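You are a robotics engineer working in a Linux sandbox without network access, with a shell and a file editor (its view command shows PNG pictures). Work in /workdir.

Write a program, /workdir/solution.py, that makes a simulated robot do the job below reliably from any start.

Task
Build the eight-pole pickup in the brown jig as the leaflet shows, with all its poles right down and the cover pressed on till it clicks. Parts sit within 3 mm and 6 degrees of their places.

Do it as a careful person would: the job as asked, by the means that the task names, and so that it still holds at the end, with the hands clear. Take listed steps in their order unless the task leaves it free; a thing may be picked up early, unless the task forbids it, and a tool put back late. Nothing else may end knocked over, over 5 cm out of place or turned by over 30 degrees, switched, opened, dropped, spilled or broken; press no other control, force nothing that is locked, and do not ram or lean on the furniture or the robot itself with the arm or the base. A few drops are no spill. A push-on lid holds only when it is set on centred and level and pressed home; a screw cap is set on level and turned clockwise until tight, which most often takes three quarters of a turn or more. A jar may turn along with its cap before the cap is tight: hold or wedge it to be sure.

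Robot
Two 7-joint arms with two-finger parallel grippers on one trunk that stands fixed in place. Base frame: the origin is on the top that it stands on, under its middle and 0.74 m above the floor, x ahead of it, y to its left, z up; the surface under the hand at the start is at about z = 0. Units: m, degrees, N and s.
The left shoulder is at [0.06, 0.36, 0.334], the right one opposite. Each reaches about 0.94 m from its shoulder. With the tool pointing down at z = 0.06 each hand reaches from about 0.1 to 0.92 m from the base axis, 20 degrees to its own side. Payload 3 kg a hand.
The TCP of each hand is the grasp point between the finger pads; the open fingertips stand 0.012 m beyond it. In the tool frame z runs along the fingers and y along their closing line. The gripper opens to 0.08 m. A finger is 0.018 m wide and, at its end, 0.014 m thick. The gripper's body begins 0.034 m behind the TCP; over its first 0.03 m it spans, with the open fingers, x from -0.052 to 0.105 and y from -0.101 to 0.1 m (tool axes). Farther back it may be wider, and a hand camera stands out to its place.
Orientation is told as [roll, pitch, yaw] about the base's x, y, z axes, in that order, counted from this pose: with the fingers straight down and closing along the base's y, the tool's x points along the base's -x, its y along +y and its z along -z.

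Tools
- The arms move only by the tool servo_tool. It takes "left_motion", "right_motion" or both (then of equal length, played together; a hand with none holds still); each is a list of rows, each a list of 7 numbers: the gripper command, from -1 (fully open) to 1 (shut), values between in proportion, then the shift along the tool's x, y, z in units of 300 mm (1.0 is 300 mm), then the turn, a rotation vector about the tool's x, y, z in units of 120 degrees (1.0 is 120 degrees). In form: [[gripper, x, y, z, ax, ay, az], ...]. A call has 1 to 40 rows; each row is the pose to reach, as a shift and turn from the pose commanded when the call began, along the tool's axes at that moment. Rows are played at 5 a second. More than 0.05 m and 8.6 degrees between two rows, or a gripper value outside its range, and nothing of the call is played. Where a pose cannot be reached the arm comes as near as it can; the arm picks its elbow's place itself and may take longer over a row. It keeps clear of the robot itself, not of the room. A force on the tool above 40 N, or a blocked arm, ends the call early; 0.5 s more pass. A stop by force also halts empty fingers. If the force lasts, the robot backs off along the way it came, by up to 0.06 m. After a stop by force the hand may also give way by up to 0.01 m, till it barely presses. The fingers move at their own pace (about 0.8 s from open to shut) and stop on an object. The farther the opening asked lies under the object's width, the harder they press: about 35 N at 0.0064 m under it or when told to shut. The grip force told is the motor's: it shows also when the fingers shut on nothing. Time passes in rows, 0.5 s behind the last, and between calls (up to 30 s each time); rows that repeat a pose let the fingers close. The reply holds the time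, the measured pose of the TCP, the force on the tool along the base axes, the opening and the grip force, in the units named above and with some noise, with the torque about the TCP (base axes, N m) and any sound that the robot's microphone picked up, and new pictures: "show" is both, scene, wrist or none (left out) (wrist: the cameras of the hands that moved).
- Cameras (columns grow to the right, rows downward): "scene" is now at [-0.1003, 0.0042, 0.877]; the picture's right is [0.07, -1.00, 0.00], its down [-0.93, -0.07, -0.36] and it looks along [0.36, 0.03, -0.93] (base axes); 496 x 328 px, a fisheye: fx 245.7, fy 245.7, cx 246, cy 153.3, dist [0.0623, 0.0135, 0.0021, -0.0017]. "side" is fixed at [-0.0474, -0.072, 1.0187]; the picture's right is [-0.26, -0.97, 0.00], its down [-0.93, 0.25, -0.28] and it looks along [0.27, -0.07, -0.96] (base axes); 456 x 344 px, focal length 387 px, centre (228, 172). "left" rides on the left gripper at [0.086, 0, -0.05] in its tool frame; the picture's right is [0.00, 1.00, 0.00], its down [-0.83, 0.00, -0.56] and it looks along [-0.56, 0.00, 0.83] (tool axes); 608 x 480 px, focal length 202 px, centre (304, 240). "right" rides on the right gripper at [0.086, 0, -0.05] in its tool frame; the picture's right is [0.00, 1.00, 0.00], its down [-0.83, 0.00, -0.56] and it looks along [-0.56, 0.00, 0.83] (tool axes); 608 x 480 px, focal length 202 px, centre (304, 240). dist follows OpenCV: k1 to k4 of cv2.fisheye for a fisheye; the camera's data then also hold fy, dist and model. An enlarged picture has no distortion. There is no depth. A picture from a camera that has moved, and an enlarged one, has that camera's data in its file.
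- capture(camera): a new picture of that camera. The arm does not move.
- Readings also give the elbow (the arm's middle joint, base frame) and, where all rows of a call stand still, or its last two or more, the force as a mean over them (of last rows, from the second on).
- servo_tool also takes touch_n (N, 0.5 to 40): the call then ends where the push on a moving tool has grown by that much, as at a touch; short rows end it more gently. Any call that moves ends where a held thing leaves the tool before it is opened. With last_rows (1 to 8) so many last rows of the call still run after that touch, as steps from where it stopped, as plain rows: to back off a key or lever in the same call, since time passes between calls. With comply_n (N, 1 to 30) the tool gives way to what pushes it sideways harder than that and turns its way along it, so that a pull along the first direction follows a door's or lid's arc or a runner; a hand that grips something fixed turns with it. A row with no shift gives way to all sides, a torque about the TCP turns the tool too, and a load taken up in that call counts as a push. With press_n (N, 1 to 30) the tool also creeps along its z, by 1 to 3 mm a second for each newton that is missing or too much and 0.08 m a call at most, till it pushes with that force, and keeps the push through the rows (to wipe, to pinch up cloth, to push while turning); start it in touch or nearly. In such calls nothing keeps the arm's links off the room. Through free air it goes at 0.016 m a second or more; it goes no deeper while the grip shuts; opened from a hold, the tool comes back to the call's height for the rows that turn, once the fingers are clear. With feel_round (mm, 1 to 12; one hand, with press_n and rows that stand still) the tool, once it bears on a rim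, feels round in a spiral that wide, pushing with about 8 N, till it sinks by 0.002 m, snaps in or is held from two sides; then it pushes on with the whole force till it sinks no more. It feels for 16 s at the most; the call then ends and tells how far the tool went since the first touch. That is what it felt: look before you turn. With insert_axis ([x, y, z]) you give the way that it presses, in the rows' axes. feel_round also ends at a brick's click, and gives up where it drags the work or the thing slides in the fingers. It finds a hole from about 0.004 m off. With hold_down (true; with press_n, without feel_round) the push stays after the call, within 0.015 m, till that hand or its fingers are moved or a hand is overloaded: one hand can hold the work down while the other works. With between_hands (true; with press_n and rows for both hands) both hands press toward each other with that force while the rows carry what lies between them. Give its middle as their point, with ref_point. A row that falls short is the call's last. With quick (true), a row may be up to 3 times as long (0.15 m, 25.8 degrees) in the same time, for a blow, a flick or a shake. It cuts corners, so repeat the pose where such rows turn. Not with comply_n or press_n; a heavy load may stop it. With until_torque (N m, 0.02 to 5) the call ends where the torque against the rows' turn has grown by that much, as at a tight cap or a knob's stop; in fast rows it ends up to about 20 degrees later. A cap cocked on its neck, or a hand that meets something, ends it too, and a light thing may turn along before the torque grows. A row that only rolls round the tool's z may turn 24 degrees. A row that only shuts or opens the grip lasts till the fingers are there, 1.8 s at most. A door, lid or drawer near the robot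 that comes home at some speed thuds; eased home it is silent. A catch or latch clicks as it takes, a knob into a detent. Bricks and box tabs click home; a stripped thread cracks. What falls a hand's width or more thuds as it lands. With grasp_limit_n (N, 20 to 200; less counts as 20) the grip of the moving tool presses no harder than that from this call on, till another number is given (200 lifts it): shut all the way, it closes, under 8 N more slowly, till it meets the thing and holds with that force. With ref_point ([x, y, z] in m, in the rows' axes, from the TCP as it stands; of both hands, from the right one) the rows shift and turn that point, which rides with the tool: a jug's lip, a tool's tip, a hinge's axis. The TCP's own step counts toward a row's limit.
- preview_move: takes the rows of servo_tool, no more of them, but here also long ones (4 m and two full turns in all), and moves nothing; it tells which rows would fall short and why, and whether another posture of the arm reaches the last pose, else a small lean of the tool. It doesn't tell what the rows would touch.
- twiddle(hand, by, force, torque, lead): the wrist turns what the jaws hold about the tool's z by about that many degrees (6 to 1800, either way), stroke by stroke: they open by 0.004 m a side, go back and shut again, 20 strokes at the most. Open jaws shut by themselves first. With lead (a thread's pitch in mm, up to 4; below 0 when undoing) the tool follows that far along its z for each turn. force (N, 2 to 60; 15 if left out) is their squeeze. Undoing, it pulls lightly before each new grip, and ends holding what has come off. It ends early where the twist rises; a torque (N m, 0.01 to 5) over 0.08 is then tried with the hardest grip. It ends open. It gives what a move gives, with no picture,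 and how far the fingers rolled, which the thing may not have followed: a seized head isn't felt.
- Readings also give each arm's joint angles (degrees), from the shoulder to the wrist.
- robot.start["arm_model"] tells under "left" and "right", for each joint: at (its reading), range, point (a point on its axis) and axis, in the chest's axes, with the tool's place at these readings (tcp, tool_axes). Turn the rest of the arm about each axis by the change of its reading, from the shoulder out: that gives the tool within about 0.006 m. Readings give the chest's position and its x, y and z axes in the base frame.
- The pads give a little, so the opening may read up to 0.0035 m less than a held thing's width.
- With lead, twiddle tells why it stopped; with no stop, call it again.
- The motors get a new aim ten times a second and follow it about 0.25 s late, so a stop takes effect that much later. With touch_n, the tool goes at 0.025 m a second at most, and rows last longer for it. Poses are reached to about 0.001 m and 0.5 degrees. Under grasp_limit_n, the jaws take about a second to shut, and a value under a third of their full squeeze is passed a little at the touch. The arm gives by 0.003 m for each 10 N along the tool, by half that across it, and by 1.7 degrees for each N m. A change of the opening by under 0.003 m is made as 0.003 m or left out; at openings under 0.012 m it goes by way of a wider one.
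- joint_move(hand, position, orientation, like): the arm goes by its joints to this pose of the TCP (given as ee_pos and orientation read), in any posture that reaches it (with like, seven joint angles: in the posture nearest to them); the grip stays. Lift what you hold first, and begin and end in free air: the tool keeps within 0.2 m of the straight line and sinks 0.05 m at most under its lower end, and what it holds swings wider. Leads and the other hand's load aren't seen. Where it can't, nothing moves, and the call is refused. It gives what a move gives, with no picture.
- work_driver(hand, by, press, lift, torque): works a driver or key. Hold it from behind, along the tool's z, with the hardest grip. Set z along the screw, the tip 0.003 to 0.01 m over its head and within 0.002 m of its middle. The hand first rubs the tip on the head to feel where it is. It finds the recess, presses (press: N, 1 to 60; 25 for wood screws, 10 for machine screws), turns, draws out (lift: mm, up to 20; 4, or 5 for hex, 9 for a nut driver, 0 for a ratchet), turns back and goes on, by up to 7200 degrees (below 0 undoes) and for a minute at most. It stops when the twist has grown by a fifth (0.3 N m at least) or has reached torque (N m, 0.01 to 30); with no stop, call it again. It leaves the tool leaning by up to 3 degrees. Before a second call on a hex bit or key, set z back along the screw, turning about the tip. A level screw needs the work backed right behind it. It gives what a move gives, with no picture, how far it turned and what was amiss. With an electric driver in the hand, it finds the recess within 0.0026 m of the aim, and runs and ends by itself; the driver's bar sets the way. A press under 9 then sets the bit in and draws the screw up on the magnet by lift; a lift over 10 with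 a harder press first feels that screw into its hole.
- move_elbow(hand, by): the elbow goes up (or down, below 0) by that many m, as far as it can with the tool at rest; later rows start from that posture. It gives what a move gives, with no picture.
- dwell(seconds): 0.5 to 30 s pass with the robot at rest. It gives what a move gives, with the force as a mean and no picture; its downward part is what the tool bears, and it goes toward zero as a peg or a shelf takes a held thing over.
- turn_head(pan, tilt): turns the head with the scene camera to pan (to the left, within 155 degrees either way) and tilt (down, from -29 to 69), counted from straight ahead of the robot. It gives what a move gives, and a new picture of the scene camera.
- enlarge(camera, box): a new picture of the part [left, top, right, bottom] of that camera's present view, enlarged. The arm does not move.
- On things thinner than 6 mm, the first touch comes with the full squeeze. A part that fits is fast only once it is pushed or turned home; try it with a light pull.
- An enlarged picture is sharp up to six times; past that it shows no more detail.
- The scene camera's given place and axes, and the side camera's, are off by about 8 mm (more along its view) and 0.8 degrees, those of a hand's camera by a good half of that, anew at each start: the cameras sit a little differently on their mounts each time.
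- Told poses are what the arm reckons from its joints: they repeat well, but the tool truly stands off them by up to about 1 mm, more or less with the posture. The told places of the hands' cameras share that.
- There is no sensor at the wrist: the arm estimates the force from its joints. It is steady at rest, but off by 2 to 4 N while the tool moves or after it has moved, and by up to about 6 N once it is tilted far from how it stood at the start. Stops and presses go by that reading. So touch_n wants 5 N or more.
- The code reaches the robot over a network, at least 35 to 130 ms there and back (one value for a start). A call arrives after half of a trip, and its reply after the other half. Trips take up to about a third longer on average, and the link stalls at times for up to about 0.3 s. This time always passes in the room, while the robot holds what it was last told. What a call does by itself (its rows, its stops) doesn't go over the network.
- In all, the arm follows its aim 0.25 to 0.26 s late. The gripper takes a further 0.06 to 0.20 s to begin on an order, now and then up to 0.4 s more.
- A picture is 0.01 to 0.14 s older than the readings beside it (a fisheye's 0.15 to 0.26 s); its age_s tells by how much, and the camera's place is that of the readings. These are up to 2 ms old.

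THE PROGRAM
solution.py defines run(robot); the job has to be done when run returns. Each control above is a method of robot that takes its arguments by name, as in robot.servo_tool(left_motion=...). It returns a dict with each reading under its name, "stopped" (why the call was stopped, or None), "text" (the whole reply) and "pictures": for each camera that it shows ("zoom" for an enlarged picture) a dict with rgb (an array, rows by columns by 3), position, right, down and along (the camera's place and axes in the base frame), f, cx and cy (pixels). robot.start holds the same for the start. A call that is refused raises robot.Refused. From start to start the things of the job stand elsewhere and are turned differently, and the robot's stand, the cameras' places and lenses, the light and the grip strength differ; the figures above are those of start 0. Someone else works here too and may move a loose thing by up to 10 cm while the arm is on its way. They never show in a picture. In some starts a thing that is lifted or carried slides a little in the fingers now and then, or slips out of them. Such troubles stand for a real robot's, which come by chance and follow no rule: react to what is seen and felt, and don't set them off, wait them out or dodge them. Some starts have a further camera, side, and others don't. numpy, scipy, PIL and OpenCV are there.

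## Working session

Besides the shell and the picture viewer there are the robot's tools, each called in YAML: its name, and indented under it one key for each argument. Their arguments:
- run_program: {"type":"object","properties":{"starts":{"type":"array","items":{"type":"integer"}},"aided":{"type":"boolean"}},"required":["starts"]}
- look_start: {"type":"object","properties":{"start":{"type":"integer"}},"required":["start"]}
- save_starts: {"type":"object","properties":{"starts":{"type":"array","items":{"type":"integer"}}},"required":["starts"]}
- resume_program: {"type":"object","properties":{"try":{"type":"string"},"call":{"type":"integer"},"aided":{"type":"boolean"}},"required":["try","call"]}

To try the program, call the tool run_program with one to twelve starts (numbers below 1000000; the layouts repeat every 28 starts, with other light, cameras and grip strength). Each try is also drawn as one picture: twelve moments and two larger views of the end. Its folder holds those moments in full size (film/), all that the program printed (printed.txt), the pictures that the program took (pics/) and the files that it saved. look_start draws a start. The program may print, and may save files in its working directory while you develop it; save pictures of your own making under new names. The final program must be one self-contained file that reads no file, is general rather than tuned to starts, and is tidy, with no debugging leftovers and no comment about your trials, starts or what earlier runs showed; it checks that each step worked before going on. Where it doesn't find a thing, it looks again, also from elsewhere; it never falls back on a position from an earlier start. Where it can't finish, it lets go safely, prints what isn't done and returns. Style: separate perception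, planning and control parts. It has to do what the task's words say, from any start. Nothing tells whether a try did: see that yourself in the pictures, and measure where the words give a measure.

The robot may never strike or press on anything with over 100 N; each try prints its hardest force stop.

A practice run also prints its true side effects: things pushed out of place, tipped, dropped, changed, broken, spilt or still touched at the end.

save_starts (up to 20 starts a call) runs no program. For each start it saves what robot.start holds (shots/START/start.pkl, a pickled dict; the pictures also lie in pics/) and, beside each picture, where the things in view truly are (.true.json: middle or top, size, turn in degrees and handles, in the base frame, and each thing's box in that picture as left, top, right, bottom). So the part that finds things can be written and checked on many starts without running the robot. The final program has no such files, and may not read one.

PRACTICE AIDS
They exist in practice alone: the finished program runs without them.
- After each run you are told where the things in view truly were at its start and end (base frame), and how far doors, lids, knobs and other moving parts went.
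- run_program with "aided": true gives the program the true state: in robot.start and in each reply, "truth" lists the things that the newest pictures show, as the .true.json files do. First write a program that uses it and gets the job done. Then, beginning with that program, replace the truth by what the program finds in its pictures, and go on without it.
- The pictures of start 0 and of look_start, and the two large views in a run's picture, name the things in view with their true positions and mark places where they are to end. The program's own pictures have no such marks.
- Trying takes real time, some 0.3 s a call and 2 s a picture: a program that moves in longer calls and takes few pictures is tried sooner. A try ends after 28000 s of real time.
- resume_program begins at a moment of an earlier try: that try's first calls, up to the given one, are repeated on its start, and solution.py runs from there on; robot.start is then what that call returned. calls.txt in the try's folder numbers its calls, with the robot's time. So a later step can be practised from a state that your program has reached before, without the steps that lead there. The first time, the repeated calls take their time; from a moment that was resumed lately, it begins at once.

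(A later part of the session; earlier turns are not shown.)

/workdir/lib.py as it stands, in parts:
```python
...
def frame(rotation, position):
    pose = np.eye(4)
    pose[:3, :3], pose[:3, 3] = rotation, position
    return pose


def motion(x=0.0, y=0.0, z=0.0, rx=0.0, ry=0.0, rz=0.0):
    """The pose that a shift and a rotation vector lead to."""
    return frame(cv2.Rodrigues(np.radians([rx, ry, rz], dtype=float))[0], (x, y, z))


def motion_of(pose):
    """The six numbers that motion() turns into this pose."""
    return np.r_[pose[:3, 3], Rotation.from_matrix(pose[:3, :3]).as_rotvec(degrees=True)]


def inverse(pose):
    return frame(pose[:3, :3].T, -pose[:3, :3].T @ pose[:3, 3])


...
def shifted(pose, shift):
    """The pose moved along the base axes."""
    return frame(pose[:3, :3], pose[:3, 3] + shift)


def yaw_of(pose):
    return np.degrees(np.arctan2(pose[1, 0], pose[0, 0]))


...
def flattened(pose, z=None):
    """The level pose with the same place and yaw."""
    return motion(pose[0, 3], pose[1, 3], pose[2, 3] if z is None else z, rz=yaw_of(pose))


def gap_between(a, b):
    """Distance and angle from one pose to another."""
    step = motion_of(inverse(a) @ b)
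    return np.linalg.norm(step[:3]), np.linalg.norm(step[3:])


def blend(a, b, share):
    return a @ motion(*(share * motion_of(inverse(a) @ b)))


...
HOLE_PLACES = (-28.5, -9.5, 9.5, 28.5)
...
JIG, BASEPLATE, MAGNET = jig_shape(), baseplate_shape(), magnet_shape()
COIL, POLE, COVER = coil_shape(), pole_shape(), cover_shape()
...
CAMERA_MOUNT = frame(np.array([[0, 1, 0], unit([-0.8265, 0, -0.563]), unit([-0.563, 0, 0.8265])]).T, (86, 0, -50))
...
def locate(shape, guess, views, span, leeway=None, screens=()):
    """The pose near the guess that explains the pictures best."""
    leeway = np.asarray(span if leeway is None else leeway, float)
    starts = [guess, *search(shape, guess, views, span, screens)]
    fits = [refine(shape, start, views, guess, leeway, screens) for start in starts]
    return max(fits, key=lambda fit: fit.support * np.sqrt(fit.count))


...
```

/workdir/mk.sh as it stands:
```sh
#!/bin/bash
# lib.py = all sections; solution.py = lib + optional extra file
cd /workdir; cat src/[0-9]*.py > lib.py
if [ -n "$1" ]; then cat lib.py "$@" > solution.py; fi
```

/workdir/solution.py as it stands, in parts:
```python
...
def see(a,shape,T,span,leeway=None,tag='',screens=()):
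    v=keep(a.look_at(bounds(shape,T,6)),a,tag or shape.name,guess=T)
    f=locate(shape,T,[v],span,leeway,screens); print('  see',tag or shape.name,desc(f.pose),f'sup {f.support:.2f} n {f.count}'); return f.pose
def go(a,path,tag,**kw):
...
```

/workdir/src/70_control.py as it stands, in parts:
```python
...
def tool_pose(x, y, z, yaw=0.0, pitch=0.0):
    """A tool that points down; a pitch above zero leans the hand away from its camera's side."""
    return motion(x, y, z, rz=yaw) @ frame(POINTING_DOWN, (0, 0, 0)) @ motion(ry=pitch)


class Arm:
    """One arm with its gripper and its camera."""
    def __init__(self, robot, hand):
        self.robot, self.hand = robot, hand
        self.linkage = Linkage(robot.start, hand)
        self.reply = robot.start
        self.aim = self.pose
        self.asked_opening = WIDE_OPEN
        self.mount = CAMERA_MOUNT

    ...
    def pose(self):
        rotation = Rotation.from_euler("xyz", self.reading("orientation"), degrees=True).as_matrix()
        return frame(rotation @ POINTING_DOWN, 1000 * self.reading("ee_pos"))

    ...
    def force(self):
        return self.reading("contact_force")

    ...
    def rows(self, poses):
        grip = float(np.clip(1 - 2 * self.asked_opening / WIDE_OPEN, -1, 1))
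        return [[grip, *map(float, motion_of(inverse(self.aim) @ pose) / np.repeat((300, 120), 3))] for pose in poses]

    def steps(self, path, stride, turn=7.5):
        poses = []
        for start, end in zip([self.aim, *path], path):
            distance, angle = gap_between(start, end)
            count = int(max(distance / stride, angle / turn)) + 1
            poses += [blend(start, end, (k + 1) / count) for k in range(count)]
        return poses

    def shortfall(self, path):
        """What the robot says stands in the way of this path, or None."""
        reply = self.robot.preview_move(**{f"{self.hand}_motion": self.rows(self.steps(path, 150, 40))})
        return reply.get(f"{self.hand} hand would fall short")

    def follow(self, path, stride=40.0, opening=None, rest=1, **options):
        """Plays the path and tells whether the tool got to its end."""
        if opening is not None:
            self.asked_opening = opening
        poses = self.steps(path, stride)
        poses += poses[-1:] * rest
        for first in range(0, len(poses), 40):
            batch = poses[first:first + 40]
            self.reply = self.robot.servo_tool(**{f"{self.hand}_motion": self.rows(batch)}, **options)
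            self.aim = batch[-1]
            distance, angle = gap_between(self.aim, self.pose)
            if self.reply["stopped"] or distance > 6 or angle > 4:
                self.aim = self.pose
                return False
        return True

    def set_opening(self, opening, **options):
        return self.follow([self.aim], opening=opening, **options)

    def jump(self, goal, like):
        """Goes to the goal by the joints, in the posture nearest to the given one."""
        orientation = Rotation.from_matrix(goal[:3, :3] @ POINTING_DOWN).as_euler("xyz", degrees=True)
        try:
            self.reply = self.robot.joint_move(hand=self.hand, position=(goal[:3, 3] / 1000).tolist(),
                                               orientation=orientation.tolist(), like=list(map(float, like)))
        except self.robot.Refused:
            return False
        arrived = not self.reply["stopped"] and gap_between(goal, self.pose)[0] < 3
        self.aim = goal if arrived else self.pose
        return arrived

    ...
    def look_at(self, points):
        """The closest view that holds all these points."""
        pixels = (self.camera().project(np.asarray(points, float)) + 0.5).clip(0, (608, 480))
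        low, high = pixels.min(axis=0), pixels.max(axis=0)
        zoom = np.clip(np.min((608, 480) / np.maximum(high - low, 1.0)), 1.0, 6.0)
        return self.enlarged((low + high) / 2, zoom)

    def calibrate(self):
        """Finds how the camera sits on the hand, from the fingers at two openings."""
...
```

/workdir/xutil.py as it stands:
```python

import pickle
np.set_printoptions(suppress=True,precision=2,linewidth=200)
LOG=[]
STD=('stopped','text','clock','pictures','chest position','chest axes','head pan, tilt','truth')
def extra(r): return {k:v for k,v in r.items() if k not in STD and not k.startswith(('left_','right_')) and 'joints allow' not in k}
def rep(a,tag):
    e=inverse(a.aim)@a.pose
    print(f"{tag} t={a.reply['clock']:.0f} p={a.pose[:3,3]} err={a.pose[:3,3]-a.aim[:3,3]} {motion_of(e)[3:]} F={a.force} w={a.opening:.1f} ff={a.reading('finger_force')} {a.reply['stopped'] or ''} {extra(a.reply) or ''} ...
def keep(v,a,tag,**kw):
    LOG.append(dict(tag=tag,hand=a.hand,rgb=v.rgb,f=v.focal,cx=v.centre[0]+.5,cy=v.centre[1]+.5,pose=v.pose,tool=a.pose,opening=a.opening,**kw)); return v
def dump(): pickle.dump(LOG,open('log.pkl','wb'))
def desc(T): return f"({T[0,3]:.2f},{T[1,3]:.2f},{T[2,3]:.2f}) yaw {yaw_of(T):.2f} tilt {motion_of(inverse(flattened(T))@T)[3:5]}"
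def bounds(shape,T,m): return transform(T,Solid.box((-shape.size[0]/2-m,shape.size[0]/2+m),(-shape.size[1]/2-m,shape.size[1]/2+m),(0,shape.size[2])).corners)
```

run_program:
  starts: [0]

```text
start 0: the program ran to its end; ended at 61 s after 52 calls; force stops 1, the hardest at 40 N; side effects: none; picture: runs/008_start0/film.png
truly, at the start (base frame, m): brass baseplate middle [0.246, -0.26, 0.009], turned 130.0 degrees; flat ceramic magnet middle [0.143, -0.117, 0.003], turned -122.0 degrees; wound copper coil middle [0.225, -0.043, 0.006], turned 2.0 degrees; wound copper coil middle [0.111, -0.219, 0.006], turned 71.0 degrees; steel pole piece middle [0.341, -0.415, 0.012], turned -29.0 degrees; steel pole piece middle [0.435, -0.035, 0.012], turned -109.0 degrees; steel pole piece middle [0.454, -0.104, 0.012], turned 95.0 degrees; steel pole piece middle [0.281, -0.369, 0.012], turned 123.0 degrees; steel pole piece middle [0.346, -0.313, 0.012], turned 35.0 degrees; steel pole piece middle [0.389, -0.189, 0.012], turned -40.0 degrees; cream pickup cover middle [0.34, -0.066, 0.008], turned -6.0 degrees; boxed tuner set middle [0.3, -0.575, 0.017], turned -90.0 degrees; pickup leaflet middle [0.581, -0.15, 0.133], turned -90.0 degrees; carton leaflet middle [0.504, -0.72, 0.133], turned -90.0 degrees; boxed knob set middle [0.3, -0.7, 0.015], turned -90.0 degrees; boxed pickup middle [0.225, -0.46, 0.018], turned 0.0 degrees
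truly, at the end (base frame, m): brass baseplate middle [0.246, -0.26, 0.009], turned 130.0 degrees; flat ceramic magnet middle [0.324, -0.196, 0.017], turned -90.0 degrees; wound copper coil middle [0.213, -0.042, 0.006], turned -5.0 degrees; wound copper coil middle [0.111, -0.219, 0.006], turned 71.0 degrees; steel pole piece middle [0.341, -0.415, 0.012], turned -29.0 degrees; steel pole piece middle [0.435, -0.035, 0.012], turned -109.0 degrees; steel pole piece middle [0.454, -0.104, 0.012], turned 95.0 degrees; steel pole piece middle [0.281, -0.369, 0.012], turned 123.0 degrees; steel pole piece middle [0.236, -0.106, 0.012], turned -135.0 degrees; steel pole piece middle [0.346, -0.313, 0.012], turned 35.0 degrees; steel pole piece middle [0.167, -0.177, 0.012], turned 176.0 degrees; steel pole piece middle [0.389, -0.189, 0.012], turned -40.0 degrees; cream pickup cover middle [0.34, -0.066, 0.008], turned -6.0 degrees; pickup leaflet middle [0.581, -0.15, 0.133], turned -90.0 degrees; boxed pickup middle [0.225, -0.46, 0.018], turned 0.0 degrees; boxed tuner set middle [0.3, -0.575, 0.017], turned -90.0 degrees
truly, parts that move: brown shipping carton back top flap turns from 90 (shut) to 0 (open) degrees: 0 at the start, 0 to 0 on the way, 0 at the end; brown shipping carton front top flap turns from 90 (shut) to 0 (open) degrees: 0 at the start, 0 to 0 on the way, 0 at the end; brown shipping carton left top flap turns from 90 (shut) to 0 (open) degrees: 0 at the start, 0 to 0 on the way, 0 at the end
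0 N'}
  see placed baseplate (324.82,-194.96,12.65) yaw -89.98 tilt [-0.05  0.15] sup 0.21 n 373
travel t=46 p=[ 144.6 -116.9   50.6] err=[0.8 0.1 0.6] [0.4 0.  0.2] F=[-3.6 -0.2  0.5] w=28.2 ff=0.1  {'stops so far': '1, the hardest at 40 N'}
  see magnet (143.30,-116.62,-0.14) yaw -122.33 tilt [0. 0.] sup 0.83 n 127
down t=47 p=[ 144.8 -116.3   20.2] err=[1.5  0.32 0.2 ] [0.3  0.   0.17] F=[-1.6 -2.3  1.3] w=28.2 ff=0.0  {'stops so far': '1, the hardest at 40 N'}
down2 t=48 p=[ 144.7 -116.6   15.6] err=[1.4  0.02 0.6 ] [0.4  0.   0.17] F=[-1.4 -1.2  0.1] w=28.2 ff=0.0  {'stops so far': '1, the hardest at 40 N'}
shut t=50 p=[ 144.8 -116.6   15.7] err=[1.5  0.02 0.7 ] [0.4  0.   0.17] F=[-1.3 -1.3  0.7] w=10.9 ff=35.6  {'stops so far': '1, the hardest at 40 N'}
lift t=51 p=[ 144.7 -116.8   45.4] err=[ 1.4  -0.18  0.4 ] [0.3  0.   0.17] F=[-0.9 -1.  -2.5] w=10.9 ff=34.8  {'stops so far': '1, the hardest at 40 N'}
  see held magnet (143.87,-117.63,29.41) yaw -122.56 tilt [ 0.07 -0.04] sup 0.73 n 67
  held change [-0.32  0.99  0.14  0.03 -0.04  0.24]
travel t=54 p=[ 326.2 -194.2   60.7] err=[ 1.11 -0.37  0.01] [ 0.03 -0.04  0.08] F=[-3.  -2.1  0.3] w=10.9 ff=34.4  {'stops so far': '1, the hardest at 40 N'}
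hover t=54 p=[ 326.7 -194.    45.1] err=[ 1.61 -0.17 -0.59] [ 0.03 -0.04  0.08] F=[-0.5  0.8  1.6] w=10.9 ff=34.7  {'stops so far': '1, the hardest at 40 N'}
  see hover magnet (326.61,-193.91,30.24) yaw -90.06 tilt [0.04 0.88] sup 0.70 n 65
  held change [ 0.98  0.16 -1.15 -0.07  0.92 -0.01]
descend 10 t=56 p=[ 325.8 -195.1   40.3] err=[ 0.88 -0.27 -0.25] [0.26 0.08 0.18] F=[-1.2  0.9 -0.2] w=10.9 ff=35.2  {'stops so far': '1, the hardest at 40 N'}
     part off [ 0.81 -0.25  9.75]
descend 6 t=57 p=[ 325.6 -194.9   36.1] err=[ 1.56 -0.34 -0.45] [ 0.26 -0.02  0.18] F=[-1.3  1.   0.3] w=10.9 ff=35.0  {'stops so far': '1, the hardest at 40 N'}
     part off [ 0.61 -0.08  5.55]
descend 0 t=58 p=[ 324.3 -195.4   30.6] err=[ 0.94 -0.91  0.05] [ 0.26 -0.02  0.18] F=[-1.4  0.5  0.9] w=10.9 ff=34.6  {'stops so far': '1, the hardest at 40 N'}
     part off [-0.69 -0.58  0.05]
open t=60 p=[ 324.3 -195.3   30.6] err=[ 0.94 -0.81  0.05] [ 0.26 -0.02  0.18] F=[-1.4  0.8  1.3] w=16.6 ff=0.0  {'stops so far': '1, the hardest at 40 N'}
up t=61 p=[ 324.2 -195.1   60.1] err=[ 0.84 -0.61 -0.45] [ 0.26 -0.02  0.18] F=[-0.4  0.5 -0.2] w=16.6 ff=0.1  {'stops so far': '1, the hardest at 40 N'}
  see placed magnet (324.01,-194.91,15.90) yaw -90.07 tilt [-0.2   1.49] sup 0.63 n 125
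```

```bash
cd /workdir; head -40 runs/008_start0/printed.txt | cut -c1-330
```

```text
True
park t=2 p=[ 200.6 -759.3  419.6] err=[ 0.6  0.7 -0.4] [-0.1 -0.1 -0.3] F=[ 0.7 -1.  -1.2] w=80.0 ff=0.1  
mid t=5 p=[ 329.6 -194.6  320.2] err=[-0.4  0.4  0.2] [0. 0. 0.] F=[-1.6 -1.4  0.4] w=80.0 ff=0.0  
True [ 0.3   1.15 -3.96 -0.78  0.27  0.14]
travel t=14 p=[ 325.6 -195.6   90.1] err=[-0.4 -0.6  0.1] [-0.1  0.  -0. ] F=[-1.5 -0.3  2. ] w=80.0 ff=0.0  
  see jig (325.53,-195.29,-0.30) yaw -89.93 tilt [ 0.01 -0.01] sup 0.67 n 634
travel t=17 p=[225.3 -43.3  32.5] err=[-0.1 -0.1  0.5] [-0.   0.1  0.1] F=[-2.5  0.6  0. ] w=0.0 ff=25.4  
touch t=19 p=[225.7 -43.6  24.3] err=[0. 0. 0.] [0. 0. 0.] F=[-3.   0.2  0.4] w=0.0 ff=24.8 stopped in row 6 (left hand): the force on the tool changed by as much as was asked; the commanded pose now lies on the row's line, as far along as the tool got {'stopped in row 6 (left hand)': "the force on the tool changed by as much as
press t=21 p=[225.7 -43.7  24.2] err=[ 0.  -0.1 -0.1] [-0.  -0.1  0. ] F=[-3.7  2.   6.2] w=0.0 ff=24.7  
drag t=23 p=[211.1 -44.4  24.3] err=[ 0.4 -0.8  0. ] [-0.1 -0.1  0.1] F=[ 1.2 -1.5  6.1] w=0.0 ff=25.1  
up t=24 p=[210.9 -43.   61.5] err=[-0.2  1.4 -2.8] [0.1 0.1 0.1] F=[-1.7 -1.8 -1. ] w=80.0 ff=0.0  
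  see coil (213.80,-41.63,-0.12) yaw -5.21 tilt [-0.01  0.  ] sup 0.60 n 315
travel t=27 p=[ 247.1 -259.    45.5] err=[ 0.3  0.7 -2.5] [0. 0. 0.] F=[ 0.1 -0.1 -0.8] w=63.0 ff=0.0  
  see baseplate (246.92,-259.68,-0.33) yaw -49.76 tilt [-0.    0.05] sup 0.81 n 373
down t=29 p=[ 246.2 -258.6   26.1] err=[0. 0. 0.] [0. 0. 0.] F=[-1.  -2.6  2.5] w=62.7 ff=0.2 stopped in row 2 (left hand): the force on the tool passed its limit at 40 N (the readings are from after the stop); the commanded pose is now the measured one {'stops so far': '1, the hardest at 40 N', 'stopped in row 2 (left hand)': '
down2 t=30 p=[ 245.8 -258.5   26.1] err=[0. 0. 0.] [0. 0. 0.] F=[-1.6 -1.5  2. ] w=63.0 ff=0.2 stopped in row 1 (left hand): the force on the tool changed by as much as was asked; the commanded pose now lies on the row's line, as far along as the tool got {'stops so far': '1, the hardest at 40 N', 'stopped in row 1 (left hand)':
shut t=32 p=[ 246.7 -259.2   26.3] err=[ 0.9 -0.7  0.2] [0.1 0.3 0. ] F=[ 0.2 -3.1 -1.3] w=0.0 ff=26.8  {'stops so far': '1, the hardest at 40 N'}
lift t=33 p=[ 247.  -258.7   56.3] err=[ 1.2 -0.2  0.2] [0.1 0.3 0. ] F=[-2.  -0.3 -2. ] w=0.0 ff=26.7  {'stops so far': '1, the hardest at 40 N'}
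  see held baseplate (247.16,-258.04,26.75) yaw -49.64 tilt [-0.03 -0.7 ] sup 0.16 n 239
  held change [ 1.24  0.71  2.94  0.03 -0.75 -0.12]
travel t=36 p=[ 326.3 -196.5   70.1] err=[ 1.34 -0.45 -0.14] [ 0.45  0.21 -0.09] F=[-0.8  0.9 -0.1] w=0.0 ff=26.5  {'stops so far': '1, the hardest at 40 N'}
hover t=37 p=[ 326.3 -196.3   54.8] err=[ 1.34 -0.25 -0.44] [ 0.45  0.11 -0.09] F=[0.2 0.  1. ] w=0.0 ff=27.0  {'stops so far': '1, the hardest at 40 N'}
  see hover baseplate (326.41,-193.64,27.56) yaw -89.81 tilt [-0.47  0.89] sup 0.15 n 240
  held change [ 1.48 -0.22 -2.26  0.04  0.8  -0.02]
descend 8 t=38 p=[ 326.7 -198.3   48.5] err=[ 1.51 -0.79 -0.48] [0.38 0.11 0.38] F=[-0.8  0.5  0.8] w=0.0 ff=26.8  {'stops so far': '1, the hardest at 40 N'}
     part off [ 1.34 -0.74  7.53]
descend 4 t=39 p=[ 325.1 -197.3   45. ] err=[ 1.42 -0.57  0.02] [0.38 0.11 0.38] F=[-1.8  0.   1.2] w=0.0 ff=27.5  {'stops so far': '1, the hardest at 40 N'}
     part off [-0.26  0.26  4.03]
descend -2 t=40 p=[ 324.9 -197.3   39.1] err=[ 1.14 -0.36  0.12] [0.38 0.11 0.38] F=[-2.   0.4  2.2] w=0.0 ff=26.4  {'stops so far': '1, the hardest at 40 N'}
     part off [-0.46  0.26 -1.87]
open t=42 p=[ 324.9 -197.2   39. ] err=[ 1.14 -0.26  0.02] [0.38 0.11 0.38] F=[-2.1  0.2  2.2] w=56.3 ff=0.0  {'stops so far': '1, the hardest at 40 N'}
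up t=43 p=[ 324.5 -197.5   68.5] err=[ 0.74 -0.56 -0.48] [0.38 0.11 0.38] F=[-1.  -2.9 -1.3] w=56.3 ff=0.1  {'stops so far': '1, the hardest at 40 N'}
  see placed baseplate (324.82,-194.96,12.65) yaw -89.98 tilt [-0.05  0.15] sup 0.21 n 373
travel t=46 p=[ 144.6 -116.9   50.6] err=[0.8 0.1 0.6] [0.4 0.  0.2] F=[-3.6 -0.2  0.5] w=28.2 ff=0.1  {'stops so far': '1, the hardest at 40 N'}
  see magnet (143.30,-116.62,-0.14) yaw -122.33 tilt [0. 0.] sup 0.83 n 127
down t=47 p=[ 144.8 -116.3   20.2] err=[1.5  0.32 0.2 ] [0.3  0.   0.17] F=[-1.6 -2.3  1.3] w=28.2 ff=0.0  {'stops so far': '1, the hardest at 40 N'}
down2 t=48 p=[ 144.7 -116.6   15.6] err=[1.4  0.02 0.6 ] [0.4  0.   0.17] F=[-1.4 -1.2  0.1] w=28.2 ff=0.0  {'stops so far': '1, the hardest at 40 N'}
shut t=50 p=[ 144.8 -116.6   15.7] err=[1.5  0.02 0.7 ] [0.4  0.   0.17] F=[-1.3 -1.3  0.7] w=10.9 ff=35.6  {'stops so far': '1, the hardest at 40 N'}
lift t=51 p=[ 144.7 -116.8   45.4] err=[ 1.4  -0.18  0.4 ] [0.3  0.   0.17] F=[-0.9 -1.  -2.5] w=10.9 ff=34.8  {'stops so far': '1, the hardest at 40 N'}
  see held magnet (143.87,-117.63,29.41) yaw -122.56 tilt [ 0.07 -0.04] sup 0.73 n 67
```

View /workdir/runs/008_start0/film.png

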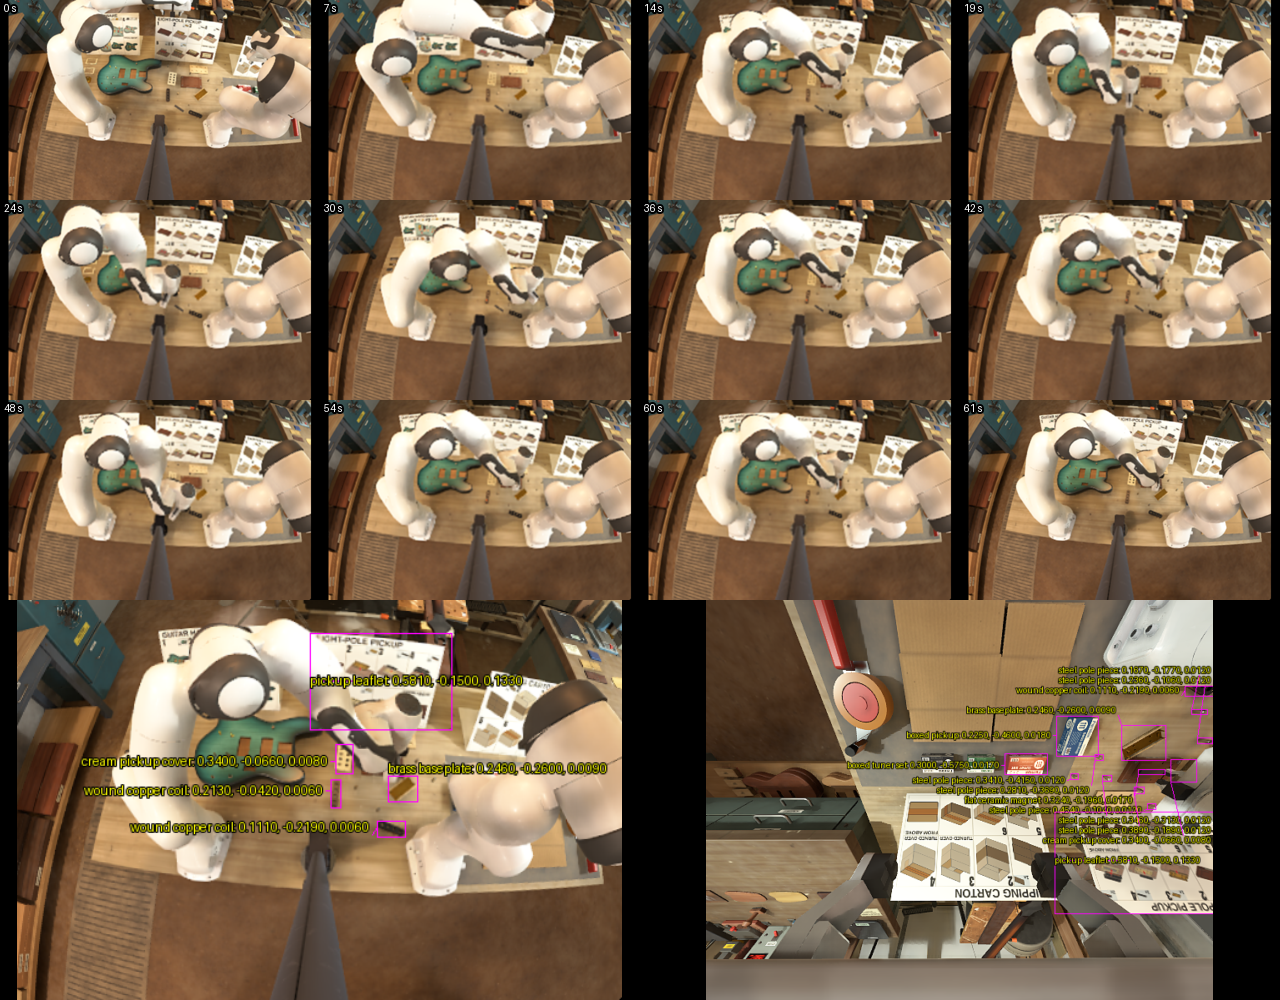

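```bash
cd /workdir; python3 - <<'E'
s=open('src/70_control.py').read()
a=s.index('    def follow(');b=s.index('    def set_opening')
s=s[:a]+'''    def follow(self, path, stride=40.0, opening=None, rest=1, **options):
        """Plays the path and tells whether the tool got to its end."""
        if opening is not None:
            self.asked_opening = opening
        poses = self.steps(path, stride)
        poses += poses[-1:] * rest
        for first in range(0, len(poses), 40):
            batch = poses[first:first + 40]
            distance, angle = gap_between(self.aim, batch[-1])
            self.reply = self.robot.servo_tool(**{f"{self.hand}_motion": self.rows(batch)}, **options)
            self.aim = batch[-1]
            pressed = "press_n" in options
            missed = np.any(np.array(gap_between(self.aim, self.pose)) > (6, 4)) and not pressed
            if self.reply["stopped"] or missed or pressed:
                self.aim, self.landings = self.pose, 0
            elif distance + angle > 2 and self.force[2] < 5:
                self.landings += 1
                self.aim = blend(self.aim, self.pose, max(1 / self.landings, 0.1))
            if self.reply["stopped"] or missed:
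                return False
        return True

'''+s[b:]
s=s.replace("        self.aim = self.pose\n        self.asked","        self.aim, self.landings = self.pose, 10\n        self.asked")
s=s.replace("        self.aim = goal if arrived else self.pose\n","        self.aim, self.landings = (goal, 10) if arrived else (self.pose, 0)\n")
open('src/70_control.py','w').write(s)
s=open('xutil.py').read()
s=s.replace("and 'joints allow' not in k}","and 'joints allow' not in k and 'stop' not in k}").replace("{a.reply['stopped'] or ''}","{(a.reply['stopped'] or '')[:90]}")
open('xutil.py','w').write(s)
E
cat > x1.py <<'E'

def see(a,shape,T,span,leeway=None,tag='',screens=()):
    v=keep(a.look_at(bounds(shape,T,6)),a,tag or shape.name,guess=T)
    f=locate(shape,T,[v],span,leeway,screens); print('  see',tag or shape.name,desc(f.pose),f'sup {f.support:.2f} n {f.count}'); return f.pose
def go(a,path,tag,**kw):
    ok=a.follow(path,**kw); rep(a,tag); return ok
def up(T,z): return shifted(T,(0,0,z))
def travel(a,T,z=90):
    p=[up(a.aim,max(0,z-a.aim[2,3])),up(T,max(0,z-T[2,3])),T]
    s=a.shortfall(p)
    if s: print('SHORT',s)
    go(a,p,'travel')
def pick(a,shape,T,yaw,z,w,dx=0,pitch=0):
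    def grasp(T):
        y=yaw if shape is POLE else yaw+(yaw_of(T)-yaw+90)%180-90
        return motion(T[0,3],T[1,3],rz=y)@tool_pose(dx,0,z,0,pitch)
    a.asked_opening=w+10
    travel(a,up(grasp(T),35)); sp=(3,3,0,0,0,0 if shape is POLE else 3)
    T=see(a,shape,T,sp,(3,3,.4,.05,.05,3 if shape is not POLE else .01)); G=grasp(T)
    go(a,[G],'down',touch_n=8,stride=8); a.set_opening(0,rest=5); rep(a,'shut')
    held=inverse(a.pose)@T; go(a,[up(a.aim,30)],'lift')
    H=see(a,shape,a.pose@held,(2,.5,2,0,3,0),(2,.5,.5,.3,3,.3),'held '+shape.name); print('  held change',motion_of(inverse(a.pose)@H@inverse(held)))
    return inverse(a.pose)@H
def place(a,shape,held,target,hover,depth,opening,release=True):
    G=target@inverse(held); travel(a,up(G,hover+15))
    H=see(a,shape,a.pose@held,(2,.5,2,0,3,0),(2,.5,.5,.3,3,.3),'hover '+shape.name); print('  held change',motion_of(inverse(a.pose)@H@inverse(held)))
    held=inverse(a.pose)@H; G=target@inverse(held)
    for k in range(5):
        a.follow([up(G,hover+4),up(G,hover)],stride=6); e=(a.pose[:3,3]-G[:3,3])[:2]; print('     hover off',e)
        if np.linalg.norm(e)<.4: break
        G2=shifted(G,(*-e*.5,0))
    ok=go(a,[up(G,depth)],f'descend',touch_n=6,stride=3)
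    print('     part off',(a.pose@held)[:3,3]-target[:3,3])
    if not release: return
    a.set_opening(opening,rest=4); rep(a,'open'); go(a,[up(a.aim,30)],'up')
    return see(a,shape,target,(1.5,1.5,3,0,0,0),(2,2,3,1,1,2),'placed '+shape.name)
def tap(a,T,z,yaw,w=0,n=8):
    a.set_opening(w,rest=3); G=tool_pose(T[0,3],T[1,3],z+12,yaw); go(a,[up(G,25),up(G,12)],'over')
    go(a,[up(G,-4)],'tap',touch_n=n,stride=2); print('     tap off',a.pose[2,3]-G[2,3]); go(a,[up(G,30)],'up')
def run(robot):
  try:
    L,R=Arm(robot,'left'),Arm(robot,'right')
    print(R.jump(tool_pose(200,-760,420,0),[-70,0,0,100,0,80,-70])); rep(R,'park')
    a=L; go(a,[tool_pose(330,-195,320)],'mid'); print(a.calibrate(),motion_of(a.mount@inverse(CAMERA_MOUNT)))
    travel(a,tool_pose(326,-195,90,-90)); J=see(a,JIG,motion(326,-195,0,rz=-90),(4,4,0,0,0,3),(4,4,1,.05,.05,3))
    # drag test
    a.asked_opening=36; travel(a,tool_pose(225.4,-43.2,32,1.7+90-180)); 
    go(a,[up(a.aim,-12)],'touch',touch_n=5,stride=3)
    p=a.aim; go(a,[motion(p[0,3]-15,p[1,3],p[2,3],rz=-30)@frame(p[:3,:3],(0,0,0))],'drag',press_n=8,stride=3)
    go(a,[up(a.aim,40)],'up'); 
    C=see(a,COIL,motion(215,-43,0,rz=-18),(12,8,0,0,0,14),(12,8,.4,.05,.05,14))
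    held=pick(a,BASEPLATE,motion(246.8,-259.7,0,rz=130.3-180),-49.7,13,46.6,-6)
    B=place(a,BASEPLATE,held,J@motion(z=14),5,-2,56); B=flattened(B,J[2,3]+14)
    held=pick(a,MAGNET,motion(143.8,-117,0,rz=57.7-180),57.7-180,14.5,11.8)
    place(a,MAGNET,held,B@motion(z=2.2),7,0,18)
    tap(a,B,J[2,3]+22.2,-90)
    held=pick(a,COIL,C,yaw_of(C),18,22.5)
    C1=place(a,COIL,held,B@motion(y=11.8,z=8),12,0,29)
    held=pick(a,COIL,motion(111,-219,0,rz=-109),-109,19,22.5)
    C2=place(a,COIL,held,B@motion(y=-11.8,z=8),12,0,29)
    P=[(236.5,-105.6,-90),(167,-177,-90),(389,-189,0),(435,-35,0),(454,-104,0),(346,-313,-60),(281,-369,-90),(341,-415,-60)]
    for k,(x,y,yaw) in enumerate(P):
        T=flattened((C1,C2)[k//4],J[2,3]+16.2)@motion(x=HOLE_PLACES[k%4])
        held=pick(a,POLE,motion(x,y,0,rz=-90),yaw,26,9.5)
        held=inverse(motion(rz=-90)@tool_pose(0,0,0))@flattened(motion(rz=-90)@tool_pose(0,0,0)@held)@motion(rz=-90-yaw_of(motion(rz=-90)@tool_pose(0,0,0)@held))
        place(a,POLE,held,T,20,11,17)
        if k in (0,5): tap(a,T,T[2,3]+24,-90)
    held=pick(a,COVER,motion(340,-66,0,rz=-5.8),-5.8,16,51.3)
    place(a,COVER,held,B@motion(z=6),22,-2,0,False)
    for n in (10,20,30): go(a,[a.aim],f'press {n}',press_n=n,rest=8); print(a.reply['text'])
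    a.set_opening(62,rest=4); go(a,[up(a.aim,50)],'up'); see(a,COVER,B@motion(z=6),(2,2,4,0,0,0),(2,2,4,2,2,2),'placed cover')
  finally: dump()
E
./mk.sh xutil.py x1.py
```

```text
(no output)
```

run_program:
  starts: [0]

```text
start 0: the program ran to its end; ended at 280 s after 230 calls; force stops 0; side effects: none; picture: runs/009_start0/film.png
truly, at the start (base frame, m): brass baseplate middle [0.246, -0.26, 0.009], turned 130.0 degrees; flat ceramic magnet middle [0.143, -0.117, 0.003], turned -122.0 degrees; wound copper coil middle [0.225, -0.043, 0.006], turned 2.0 degrees; wound copper coil middle [0.111, -0.219, 0.006], turned 71.0 degrees; steel pole piece middle [0.341, -0.415, 0.012], turned -29.0 degrees; steel pole piece middle [0.435, -0.035, 0.012], turned -109.0 degrees; steel pole piece middle [0.454, -0.104, 0.012], turned 95.0 degrees; steel pole piece middle [0.281, -0.369, 0.012], turned 123.0 degrees; steel pole piece middle [0.346, -0.313, 0.012], turned 35.0 degrees; steel pole piece middle [0.389, -0.189, 0.012], turned -40.0 degrees; cream pickup cover middle [0.34, -0.066, 0.008], turned -6.0 degrees; boxed tuner set middle [0.3, -0.575, 0.017], turned -90.0 degrees; pickup leaflet middle [0.581, -0.15, 0.133], turned -90.0 degrees; carton leaflet middle [0.504, -0.72, 0.133], turned -90.0 degrees; boxed knob set middle [0.3, -0.7, 0.015], turned -90.0 degrees; boxed pickup middle [0.225, -0.46, 0.018], turned 0.0 degrees
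truly, at the end (base frame, m): brass baseplate middle [0.326, -0.196, 0.023], turned 90.0 degrees; flat ceramic magnet middle [0.325, -0.196, 0.019], turned -90.0 degrees; wound copper coil middle [0.337, -0.196, 0.028], turned -91.0 degrees; wound copper coil middle [0.111, -0.219, 0.006], turned 71.0 degrees; steel pole piece middle [0.341, -0.415, 0.012], turned -29.0 degrees; steel pole piece middle [0.338, -0.225, 0.028], turned 164.0 degrees; steel pole piece middle [0.314, -0.166, 0.028], turned 7.0 degrees; steel pole piece middle [0.314, -0.204, 0.028], turned 124.0 degrees; steel pole piece middle [0.337, -0.168, 0.028], turned -135.0 degrees; steel pole piece middle [0.314, -0.185, 0.028], turned 7.0 degrees; steel pole piece middle [0.338, -0.186, 0.028], turned 173.0 degrees; steel pole piece middle [0.337, -0.205, 0.028], turned -129.0 degrees; cream pickup cover middle [0.326, -0.196, 0.029], turned -90.0 degrees; pickup leaflet middle [0.581, -0.15, 0.133], turned -90.0 degrees; boxed pickup middle [0.225, -0.46, 0.018], turned 0.0 degrees; boxed tuner set middle [0.3, -0.575, 0.017], turned -90.0 degrees
truly, parts that move: brown shipping carton back top flap turns from 90 (shut) to 0 (open) degrees: 0 at the start, 0 to 0 on the way, 0 at the end; brown shipping carton front top flap turns from 90 (shut) to 0 (open) degrees: 0 at the start, 0 to 0 on the way, 0 at the end; brown shipping carton left top flap turns from 90 (shut) to 0 (open) degrees: 0 at the start, 0 to 0 on the way, 0 at the end
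angles: [-64.0, -24.6, -5.8, 130.8, -2.3, 73.8, -68.9]
right_elbow: [0.028, -0.3129, 0.656]
left joints allow a turn about the tool's z of: [220.0, -170.0]
chest position: [0.0001, 0.0001, 0.3339]
chest axes: [[1.0, 0.0, 0.0001], [0.0, 1.0, -0.0001], [-0.0001, 0.0001, 1.0]]
head pan, tilt: [4.1, 68.8]
press 20 t=273 p=[ 326.1 -195.5   37.1] err=[0. 0. 0.] [0. 0. 0.] F=[-2.4  4.1 19.4] w=50.6 ff=35.3  {'heard': 'snap'}
clock: 273.4
left_ee_pos: [0.3261, -0.1955, 0.0371]
left_orientation: [0.0, -0.1, -90.0]
left_contact_force: [-2.4, 4.1, 19.4]
left_mean force: [-2.36, 4.22, 18.64]
left_torque: [0.44, -0.14, 0.11]
left_grip_width: 0.0506
left_finger_force: 35.3
left_joint angles: [9.4, 66.2, 61.3, 105.6, -71.4, 57.8, 13.4]
left_elbow: [0.3491, 0.2389, 0.425]
right_ee_pos: [0.1999, -0.7597, 0.4198]
right_orientation: [0.2, -0.1, 0.3]
right_contact_force: [-0.1, -0.2, -2.2]
right_mean force: [-0.16, -0.19, -2.13]
right_torque: [0.05, 0.15, -0.1]
right_grip_width: 0.08
right_finger_force: 0.0
right_joint angles: [-64.0, -24.6, -5.8, 130.8, -2.3, 73.8, -68.9]
right_elbow: [0.028, -0.3129, 0.656]
left joints allow a turn about the tool's z of: [220.0, -170.0]
chest position: [-0.0, 0.0001, 0.3339]
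chest axes: [[1.0, 0.0, 0.0002], [0.0, 1.0, -0.0001], [-0.0002, 0.0001, 1.0]]
head pan, tilt: [4.1, 68.8]
heard: snap
press 30 t=276 p=[ 326.2 -195.6   37. ] err=[0. 0. 0.] [0. 0. 0.] F=[-3.5  8.6 28.9] w=50.6 ff=35.0  
clock: 275.8
left_ee_pos: [0.3262, -0.1956, 0.037]
left_orientation: [0.0, -0.2, -90.0]
left_contact_force: [-3.5, 8.6, 28.9]
left_mean force: [-3.53, 8.86, 29.2]
left_torque: [0.45, -0.1, 0.11]
left_grip_width: 0.0506
left_finger_force: 35.0
left_joint angles: [9.5, 66.1, 61.2, 105.6, -71.3, 57.6, 13.4]
left_elbow: [0.3489, 0.239, 0.4261]
right_ee_pos: [0.1998, -0.7597, 0.4198]
right_orientation: [0.2, -0.1, 0.3]
right_contact_force: [0.0, -0.2, -2.1]
right_mean force: [-0.15, -0.18, -2.13]
right_torque: [0.03, 0.16, -0.1]
right_grip_width: 0.08
right_finger_force: 0.0
right_joint angles: [-64.0, -24.6, -5.8, 130.8, -2.3, 73.8, -68.9]
right_elbow: [0.028, -0.3129, 0.656]
left joints allow a turn about the tool's z of: [220.0, -170.0]
chest position: [-0.0, 0.0002, 0.3339]
chest axes: [[1.0, 0.0, 0.0003], [0.0, 1.0, -0.0002], [-0.0003, 0.0002, 1.0]]
head pan, tilt: [4.1, 68.8]
up t=280 p=[ 325.6 -194.9   73.5] err=[0. 0. 0.] [0. 0. 0.] F=[-2.6  0.2 -2.5] w=61.8 ff=0.1  
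  see placed cover (325.98,-194.10,21.49) yaw -89.98 tilt [0.06 0.66] sup 0.60 n 294
```

```bash
cd /workdir; sed -n 5,120p runs/009_start0/printed.txt | grep -v '^travel\|^up\|^lift\|^open' | cut -c1-230
```

```text
  see jig (325.73,-194.87,-0.23) yaw -90.00 tilt [0.01 0.01] sup 0.67 n 634
touch t=18 p=[226.1 -43.7  24.4] err=[0. 0. 0.] [0. 0. 0.] F=[-2.5  1.1  1.2] w=35.5 ff=0.0 stopped in row 5 (left hand): the force on the tool changed by as much as was asked; the c 
drag t=19 p=[211.4 -45.   24.2] err=[0. 0. 0.] [0. 0. 0.] F=[ 1.  -0.7 10.8] w=35.2 ff=0.0  
  see coil (213.16,-45.67,-0.13) yaw -21.67 tilt [0. 0.] sup 0.56 n 314
  see baseplate (246.60,-259.53,-0.39) yaw -49.71 tilt [-0.01  0.06] sup 0.80 n 373
down t=27 p=[ 242.8 -255.1   13.8] err=[ 0.06 -0.1   0.53] [ 0.07 -0.13 -0.08] F=[-4.1 -0.4  0. ] w=56.6 ff=0.0  
shut t=29 p=[ 242.8 -255.    13.9] err=[0.06 0.   0.63] [ 0.07 -0.13 -0.08] F=[-4.1  0.2 -0.5] w=46.4 ff=35.4  
  see held baseplate (246.43,-259.77,29.19) yaw -49.71 tilt [-0.1   0.22] sup 0.72 n 345
  held change [-0.16 -0.05 -0.39  0.09  0.05 -0.  ]
  see hover baseplate (326.43,-194.88,34.00) yaw -89.86 tilt [0.26 0.01] sup 0.64 n 345
  held change [ 0.01  0.03 -0.09 -0.16 -0.01 -0.05]
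     hover off [0.02 0.19]
descend t=36 p=[ 326.  -188.9   27.7] err=[0. 0. 0.] [0. 0. 0.] F=[-0.8 -0.2  1.7] w=46.4 ff=34.5 stopped in row 4 (left hand): the force on the tool changed by as much as was asked; the c 
     part off [ 0.28 -0.09  0.11]
  see placed baseplate (325.70,-194.83,13.75) yaw -89.95 tilt [-0.1   0.06] sup 0.76 n 373
  see magnet (143.57,-116.79,-0.29) yaw -122.24 tilt [-0. -0.] sup 0.71 n 126
down t=44 p=[ 143.9 -117.1   14.3] err=[ 0.22 -0.2  -0.13] [ 0.13 -0.   -0.02] F=[-0.8 -3.2 -0.1] w=21.4 ff=0.0  
shut t=46 p=[ 143.9 -117.    14.2] err=[ 0.22 -0.1  -0.23] [ 0.13 -0.   -0.02] F=[-0.7 -3.1  0. ] w=10.9 ff=34.9  
  see held magnet (144.39,-116.11,31.04) yaw -122.29 tilt [-0.03  0.79] sup 0.78 n 66
  held change [ 0.73  0.38 -0.93  0.02  0.79  0.05]
  see hover magnet (325.59,-194.96,39.27) yaw -90.05 tilt [ 0.33 -0.15] sup 0.52 n 67
  held change [ 0.03  0.02 -0.05  0.04  0.06 -0.03]
     hover off [-0.09 -0.3 ]
descend t=52 p=[ 325.7 -196.4   34.8] err=[0. 0. 0.] [0. 0. 0.] F=[-1.5 -0.1  1.1] w=10.9 ff=35.4 stopped in row 4 (left hand): the force on the tool changed by as much as was asked; the c 
     part off [ 0.07 -0.86  5.3 ]
  see placed magnet (325.75,-195.13,19.43) yaw -90.04 tilt [-0.24 -1.82] sup 0.52 n 115
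over t=58 p=[ 325.7 -195.2   46.4] err=[-0.   -0.19  0.21] [-0.05 -0.05 -0.  ] F=[-1.4  0.1  1.3] w=0.0 ff=26.9  
tap t=60 p=[ 326.  -194.9   36.9] err=[0. 0. 0.] [0. 0. 0.] F=[-0.7 -0.3  0.2] w=0.0 ff=27.3 stopped in row 8 (left hand): the force on the tool changed by as much as was asked; the c 
     tap off 2.927098971899774
  see coil (213.06,-45.87,0.09) yaw -21.63 tilt [0.   0.02] sup 0.68 n 292
down t=66 p=[213.2 -46.1  18.1] err=[ 0.09 -0.15  0.07] [-0.13  0.07  0.05] F=[-0.1  1.3  1.5] w=32.0 ff=0.1  
shut t=69 p=[213.2 -46.1  18.2] err=[ 0.09 -0.15  0.17] [-0.13  0.07  0.05] F=[-0.1  1.2  1.7] w=21.1 ff=35.0  
  see held coil (212.89,-45.84,30.12) yaw -21.79 tilt [0.01 0.19] sup 0.63 n 187
  held change [-0.09 -0.28  0.08 -0.01  0.07  0.17]
  see hover coil (337.86,-195.27,48.81) yaw -89.93 tilt [-0.1  -0.29] sup 0.59 n 187
  held change [0.   0.01 0.   0.11 0.02 0.03]
     hover off [-0.11 -0.26]
descend t=76 p=[ 337.6 -195.4   40.4] err=[0. 0. 0.] [0. 0. 0.] F=[-0.7 -0.2  2.8] w=21.1 ff=34.7 stopped in row 5 (left hand): the force on the tool changed by as much as was asked; the c 
     part off [-0.04 -0.55  0.44]
  see placed coil (337.63,-195.11,21.86) yaw -89.83 tilt [0.12 0.1 ] sup 0.58 n 292
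SHORT row 3, 4 (row 3: the arm would meet the other arm; short by 0.058 m and 5.0 degrees; no clear posture reaches the last pose from here; it does with the tool turned by [-13.0, -7.0, 0.0] degrees about the base axes)
  see coil (111.38,-218.45,-0.54) yaw -109.27 tilt [-0.01  0.01] sup 0.54 n 325
down t=82 p=[ 168.1 -213.1   89.4] err=[0. 0. 0.] [0. 0. 0.] F=[ 0.5 -2.2  0.7] w=32.0 ff=0.1  {'left hand out of reach, approached as far as the arm can': 'row 1 (row 1: the arm would meet the other arm; short by 0.007 m and 0.0 
shut t=84 p=[ 168.2 -213.1   89.4] err=[0.1 0.  0. ] [0. 0. 0.] F=[ 0.4 -2.   0.8] w=0.0 ff=26.4  
  see held coil (111.22,-218.60,-0.44) yaw -109.33 tilt [-0.22  0.04] sup 0.56 n 325
  held change [-0.3   0.23  0.08  0.21  0.04  0.05]
  see hover coil (314.62,-191.22,47.86) yaw -89.70 tilt [-0.24 -2.44] sup 0.13 n 325
  held change [ 6.83  1.68  1.82  0.33 -2.47 -0.02]
     hover off [-0.4  -0.09]
     hover off [ 0.3  -0.19]
descend t=92 p=[ 364.3 -178.1  113.9] err=[-0.07 -0.26  0.38] [ 0.03 -0.01  0.18] F=[ 1.4 -0.1  1.1] w=0.0 ff=26.9  
     part off [-0.26 -0.18  0.61]
  see placed coil (314.58,-192.77,21.72) yaw -89.77 tilt [-0.59  0.15] sup 0.21 n 325
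  see pole (236.39,-105.33,0.43) yaw -90.00 tilt [0.   0.01] sup 0.75 n 97
down t=100 p=[ 236.9 -104.6   25.5] err=[ 0.42  0.61 -0.42] [ 0.    0.08 -0.  ] F=[-1.3  0.9  0. ] w=19.8 ff=0.0  
shut t=102 p=[ 236.9 -104.6   25.5] err=[ 0.42  0.61 -0.42] [ 0.    0.08 -0.  ] F=[-1.2  0.7  0.2] w=8.3 ff=35.1  
  see held pole (236.70,-104.97,30.67) yaw -90.00 tilt [0.13 0.17] sup 0.59 n 43
  held change [ 0.39  0.55 -0.04 -0.13  0.17 -0.  ]
  see hover pole (337.89,-167.14,51.15) yaw -90.00 tilt [0.09 0.42] sup 0.57 n 43
  held change [-0.21 -0.05  0.12 -0.09  0.42  0.  ]
     hover off [ 0.5  -0.01]
     hover off [ 0.1  -0.11]
descend t=109 p=[ 337.4 -166.    52. ] err=[-0.09  0.08 -0.11] [-0.08  0.02  0.16] F=[-0.9  0.5  0.7] w=8.3 ff=35.4  
     part off [-0.06  0.1  10.88]
  see placed pole (337.57,-166.22,16.74) yaw -89.83 tilt [-0.1   0.58] sup 0.42 n 97
over t=115 p=[ 337.6 -166.5   64. ] err=[0.05 0.1  0.02] [ 0.    0.09 -0.  ] F=[-1.9 -0.3  1.3] w=0.0 ff=25.4  
tap t=118 p=[ 338.1 -166.5   52.2] err=[0. 0. 0.] [0. 0. 0.] F=[-2.9 -0.7  0.1] w=0.0 ff=25.5 stopped in row 10 (left hand): the force on the tool changed by as much as was asked; the  
     tap off 0.22709897189977113
  see pole (167.39,-177.06,0.55) yaw -90.00 tilt [-0.    0.01] sup 0.73 n 97
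down t=123 p=[ 167.4 -177.    26.2] err=[0.01 0.04 0.13] [-0.07 -0.07 -0.  ] F=[ 0.5 -0.8  1.5] w=19.8 ff=0.0  
shut t=125 p=[ 167.4 -177.    26.2] err=[0.01 0.04 0.13] [-0.07 -0.07 -0.  ] F=[ 1.  -0.7  1.3] w=8.3 ff=35.4  
  see held pole (167.86,-176.30,29.79) yaw -90.00 tilt [0.07 0.26] sup 0.60 n 45
  held change [ 0.15  0.04 -0.04 -0.07  0.15  0.  ]
  see hover pole (338.05,-185.44,50.63) yaw -90.00 tilt [0.07 0.48] sup 0.58 n 45
  held change [-0.36  0.01  0.16  0.03  0.58 -0.  ]
     hover off [-0.08  0.26]
descend t=131 p=[ 337.3 -185.3   52.7] err=[-0.24  0.13 -0.03] [-0.06  0.07  0.15] F=[-3.  -1.4 -0.1] w=8.3 ff=35.5  
     part off [-0.26  0.19 10.96]
  see placed pole (337.64,-185.64,16.25) yaw -89.83 tilt [ 0.06 -0.02] sup 0.43 n 97
  see pole (389.12,-188.72,0.61) yaw -90.00 tilt [-0.01 -0.  ] sup 0.64 n 97
```

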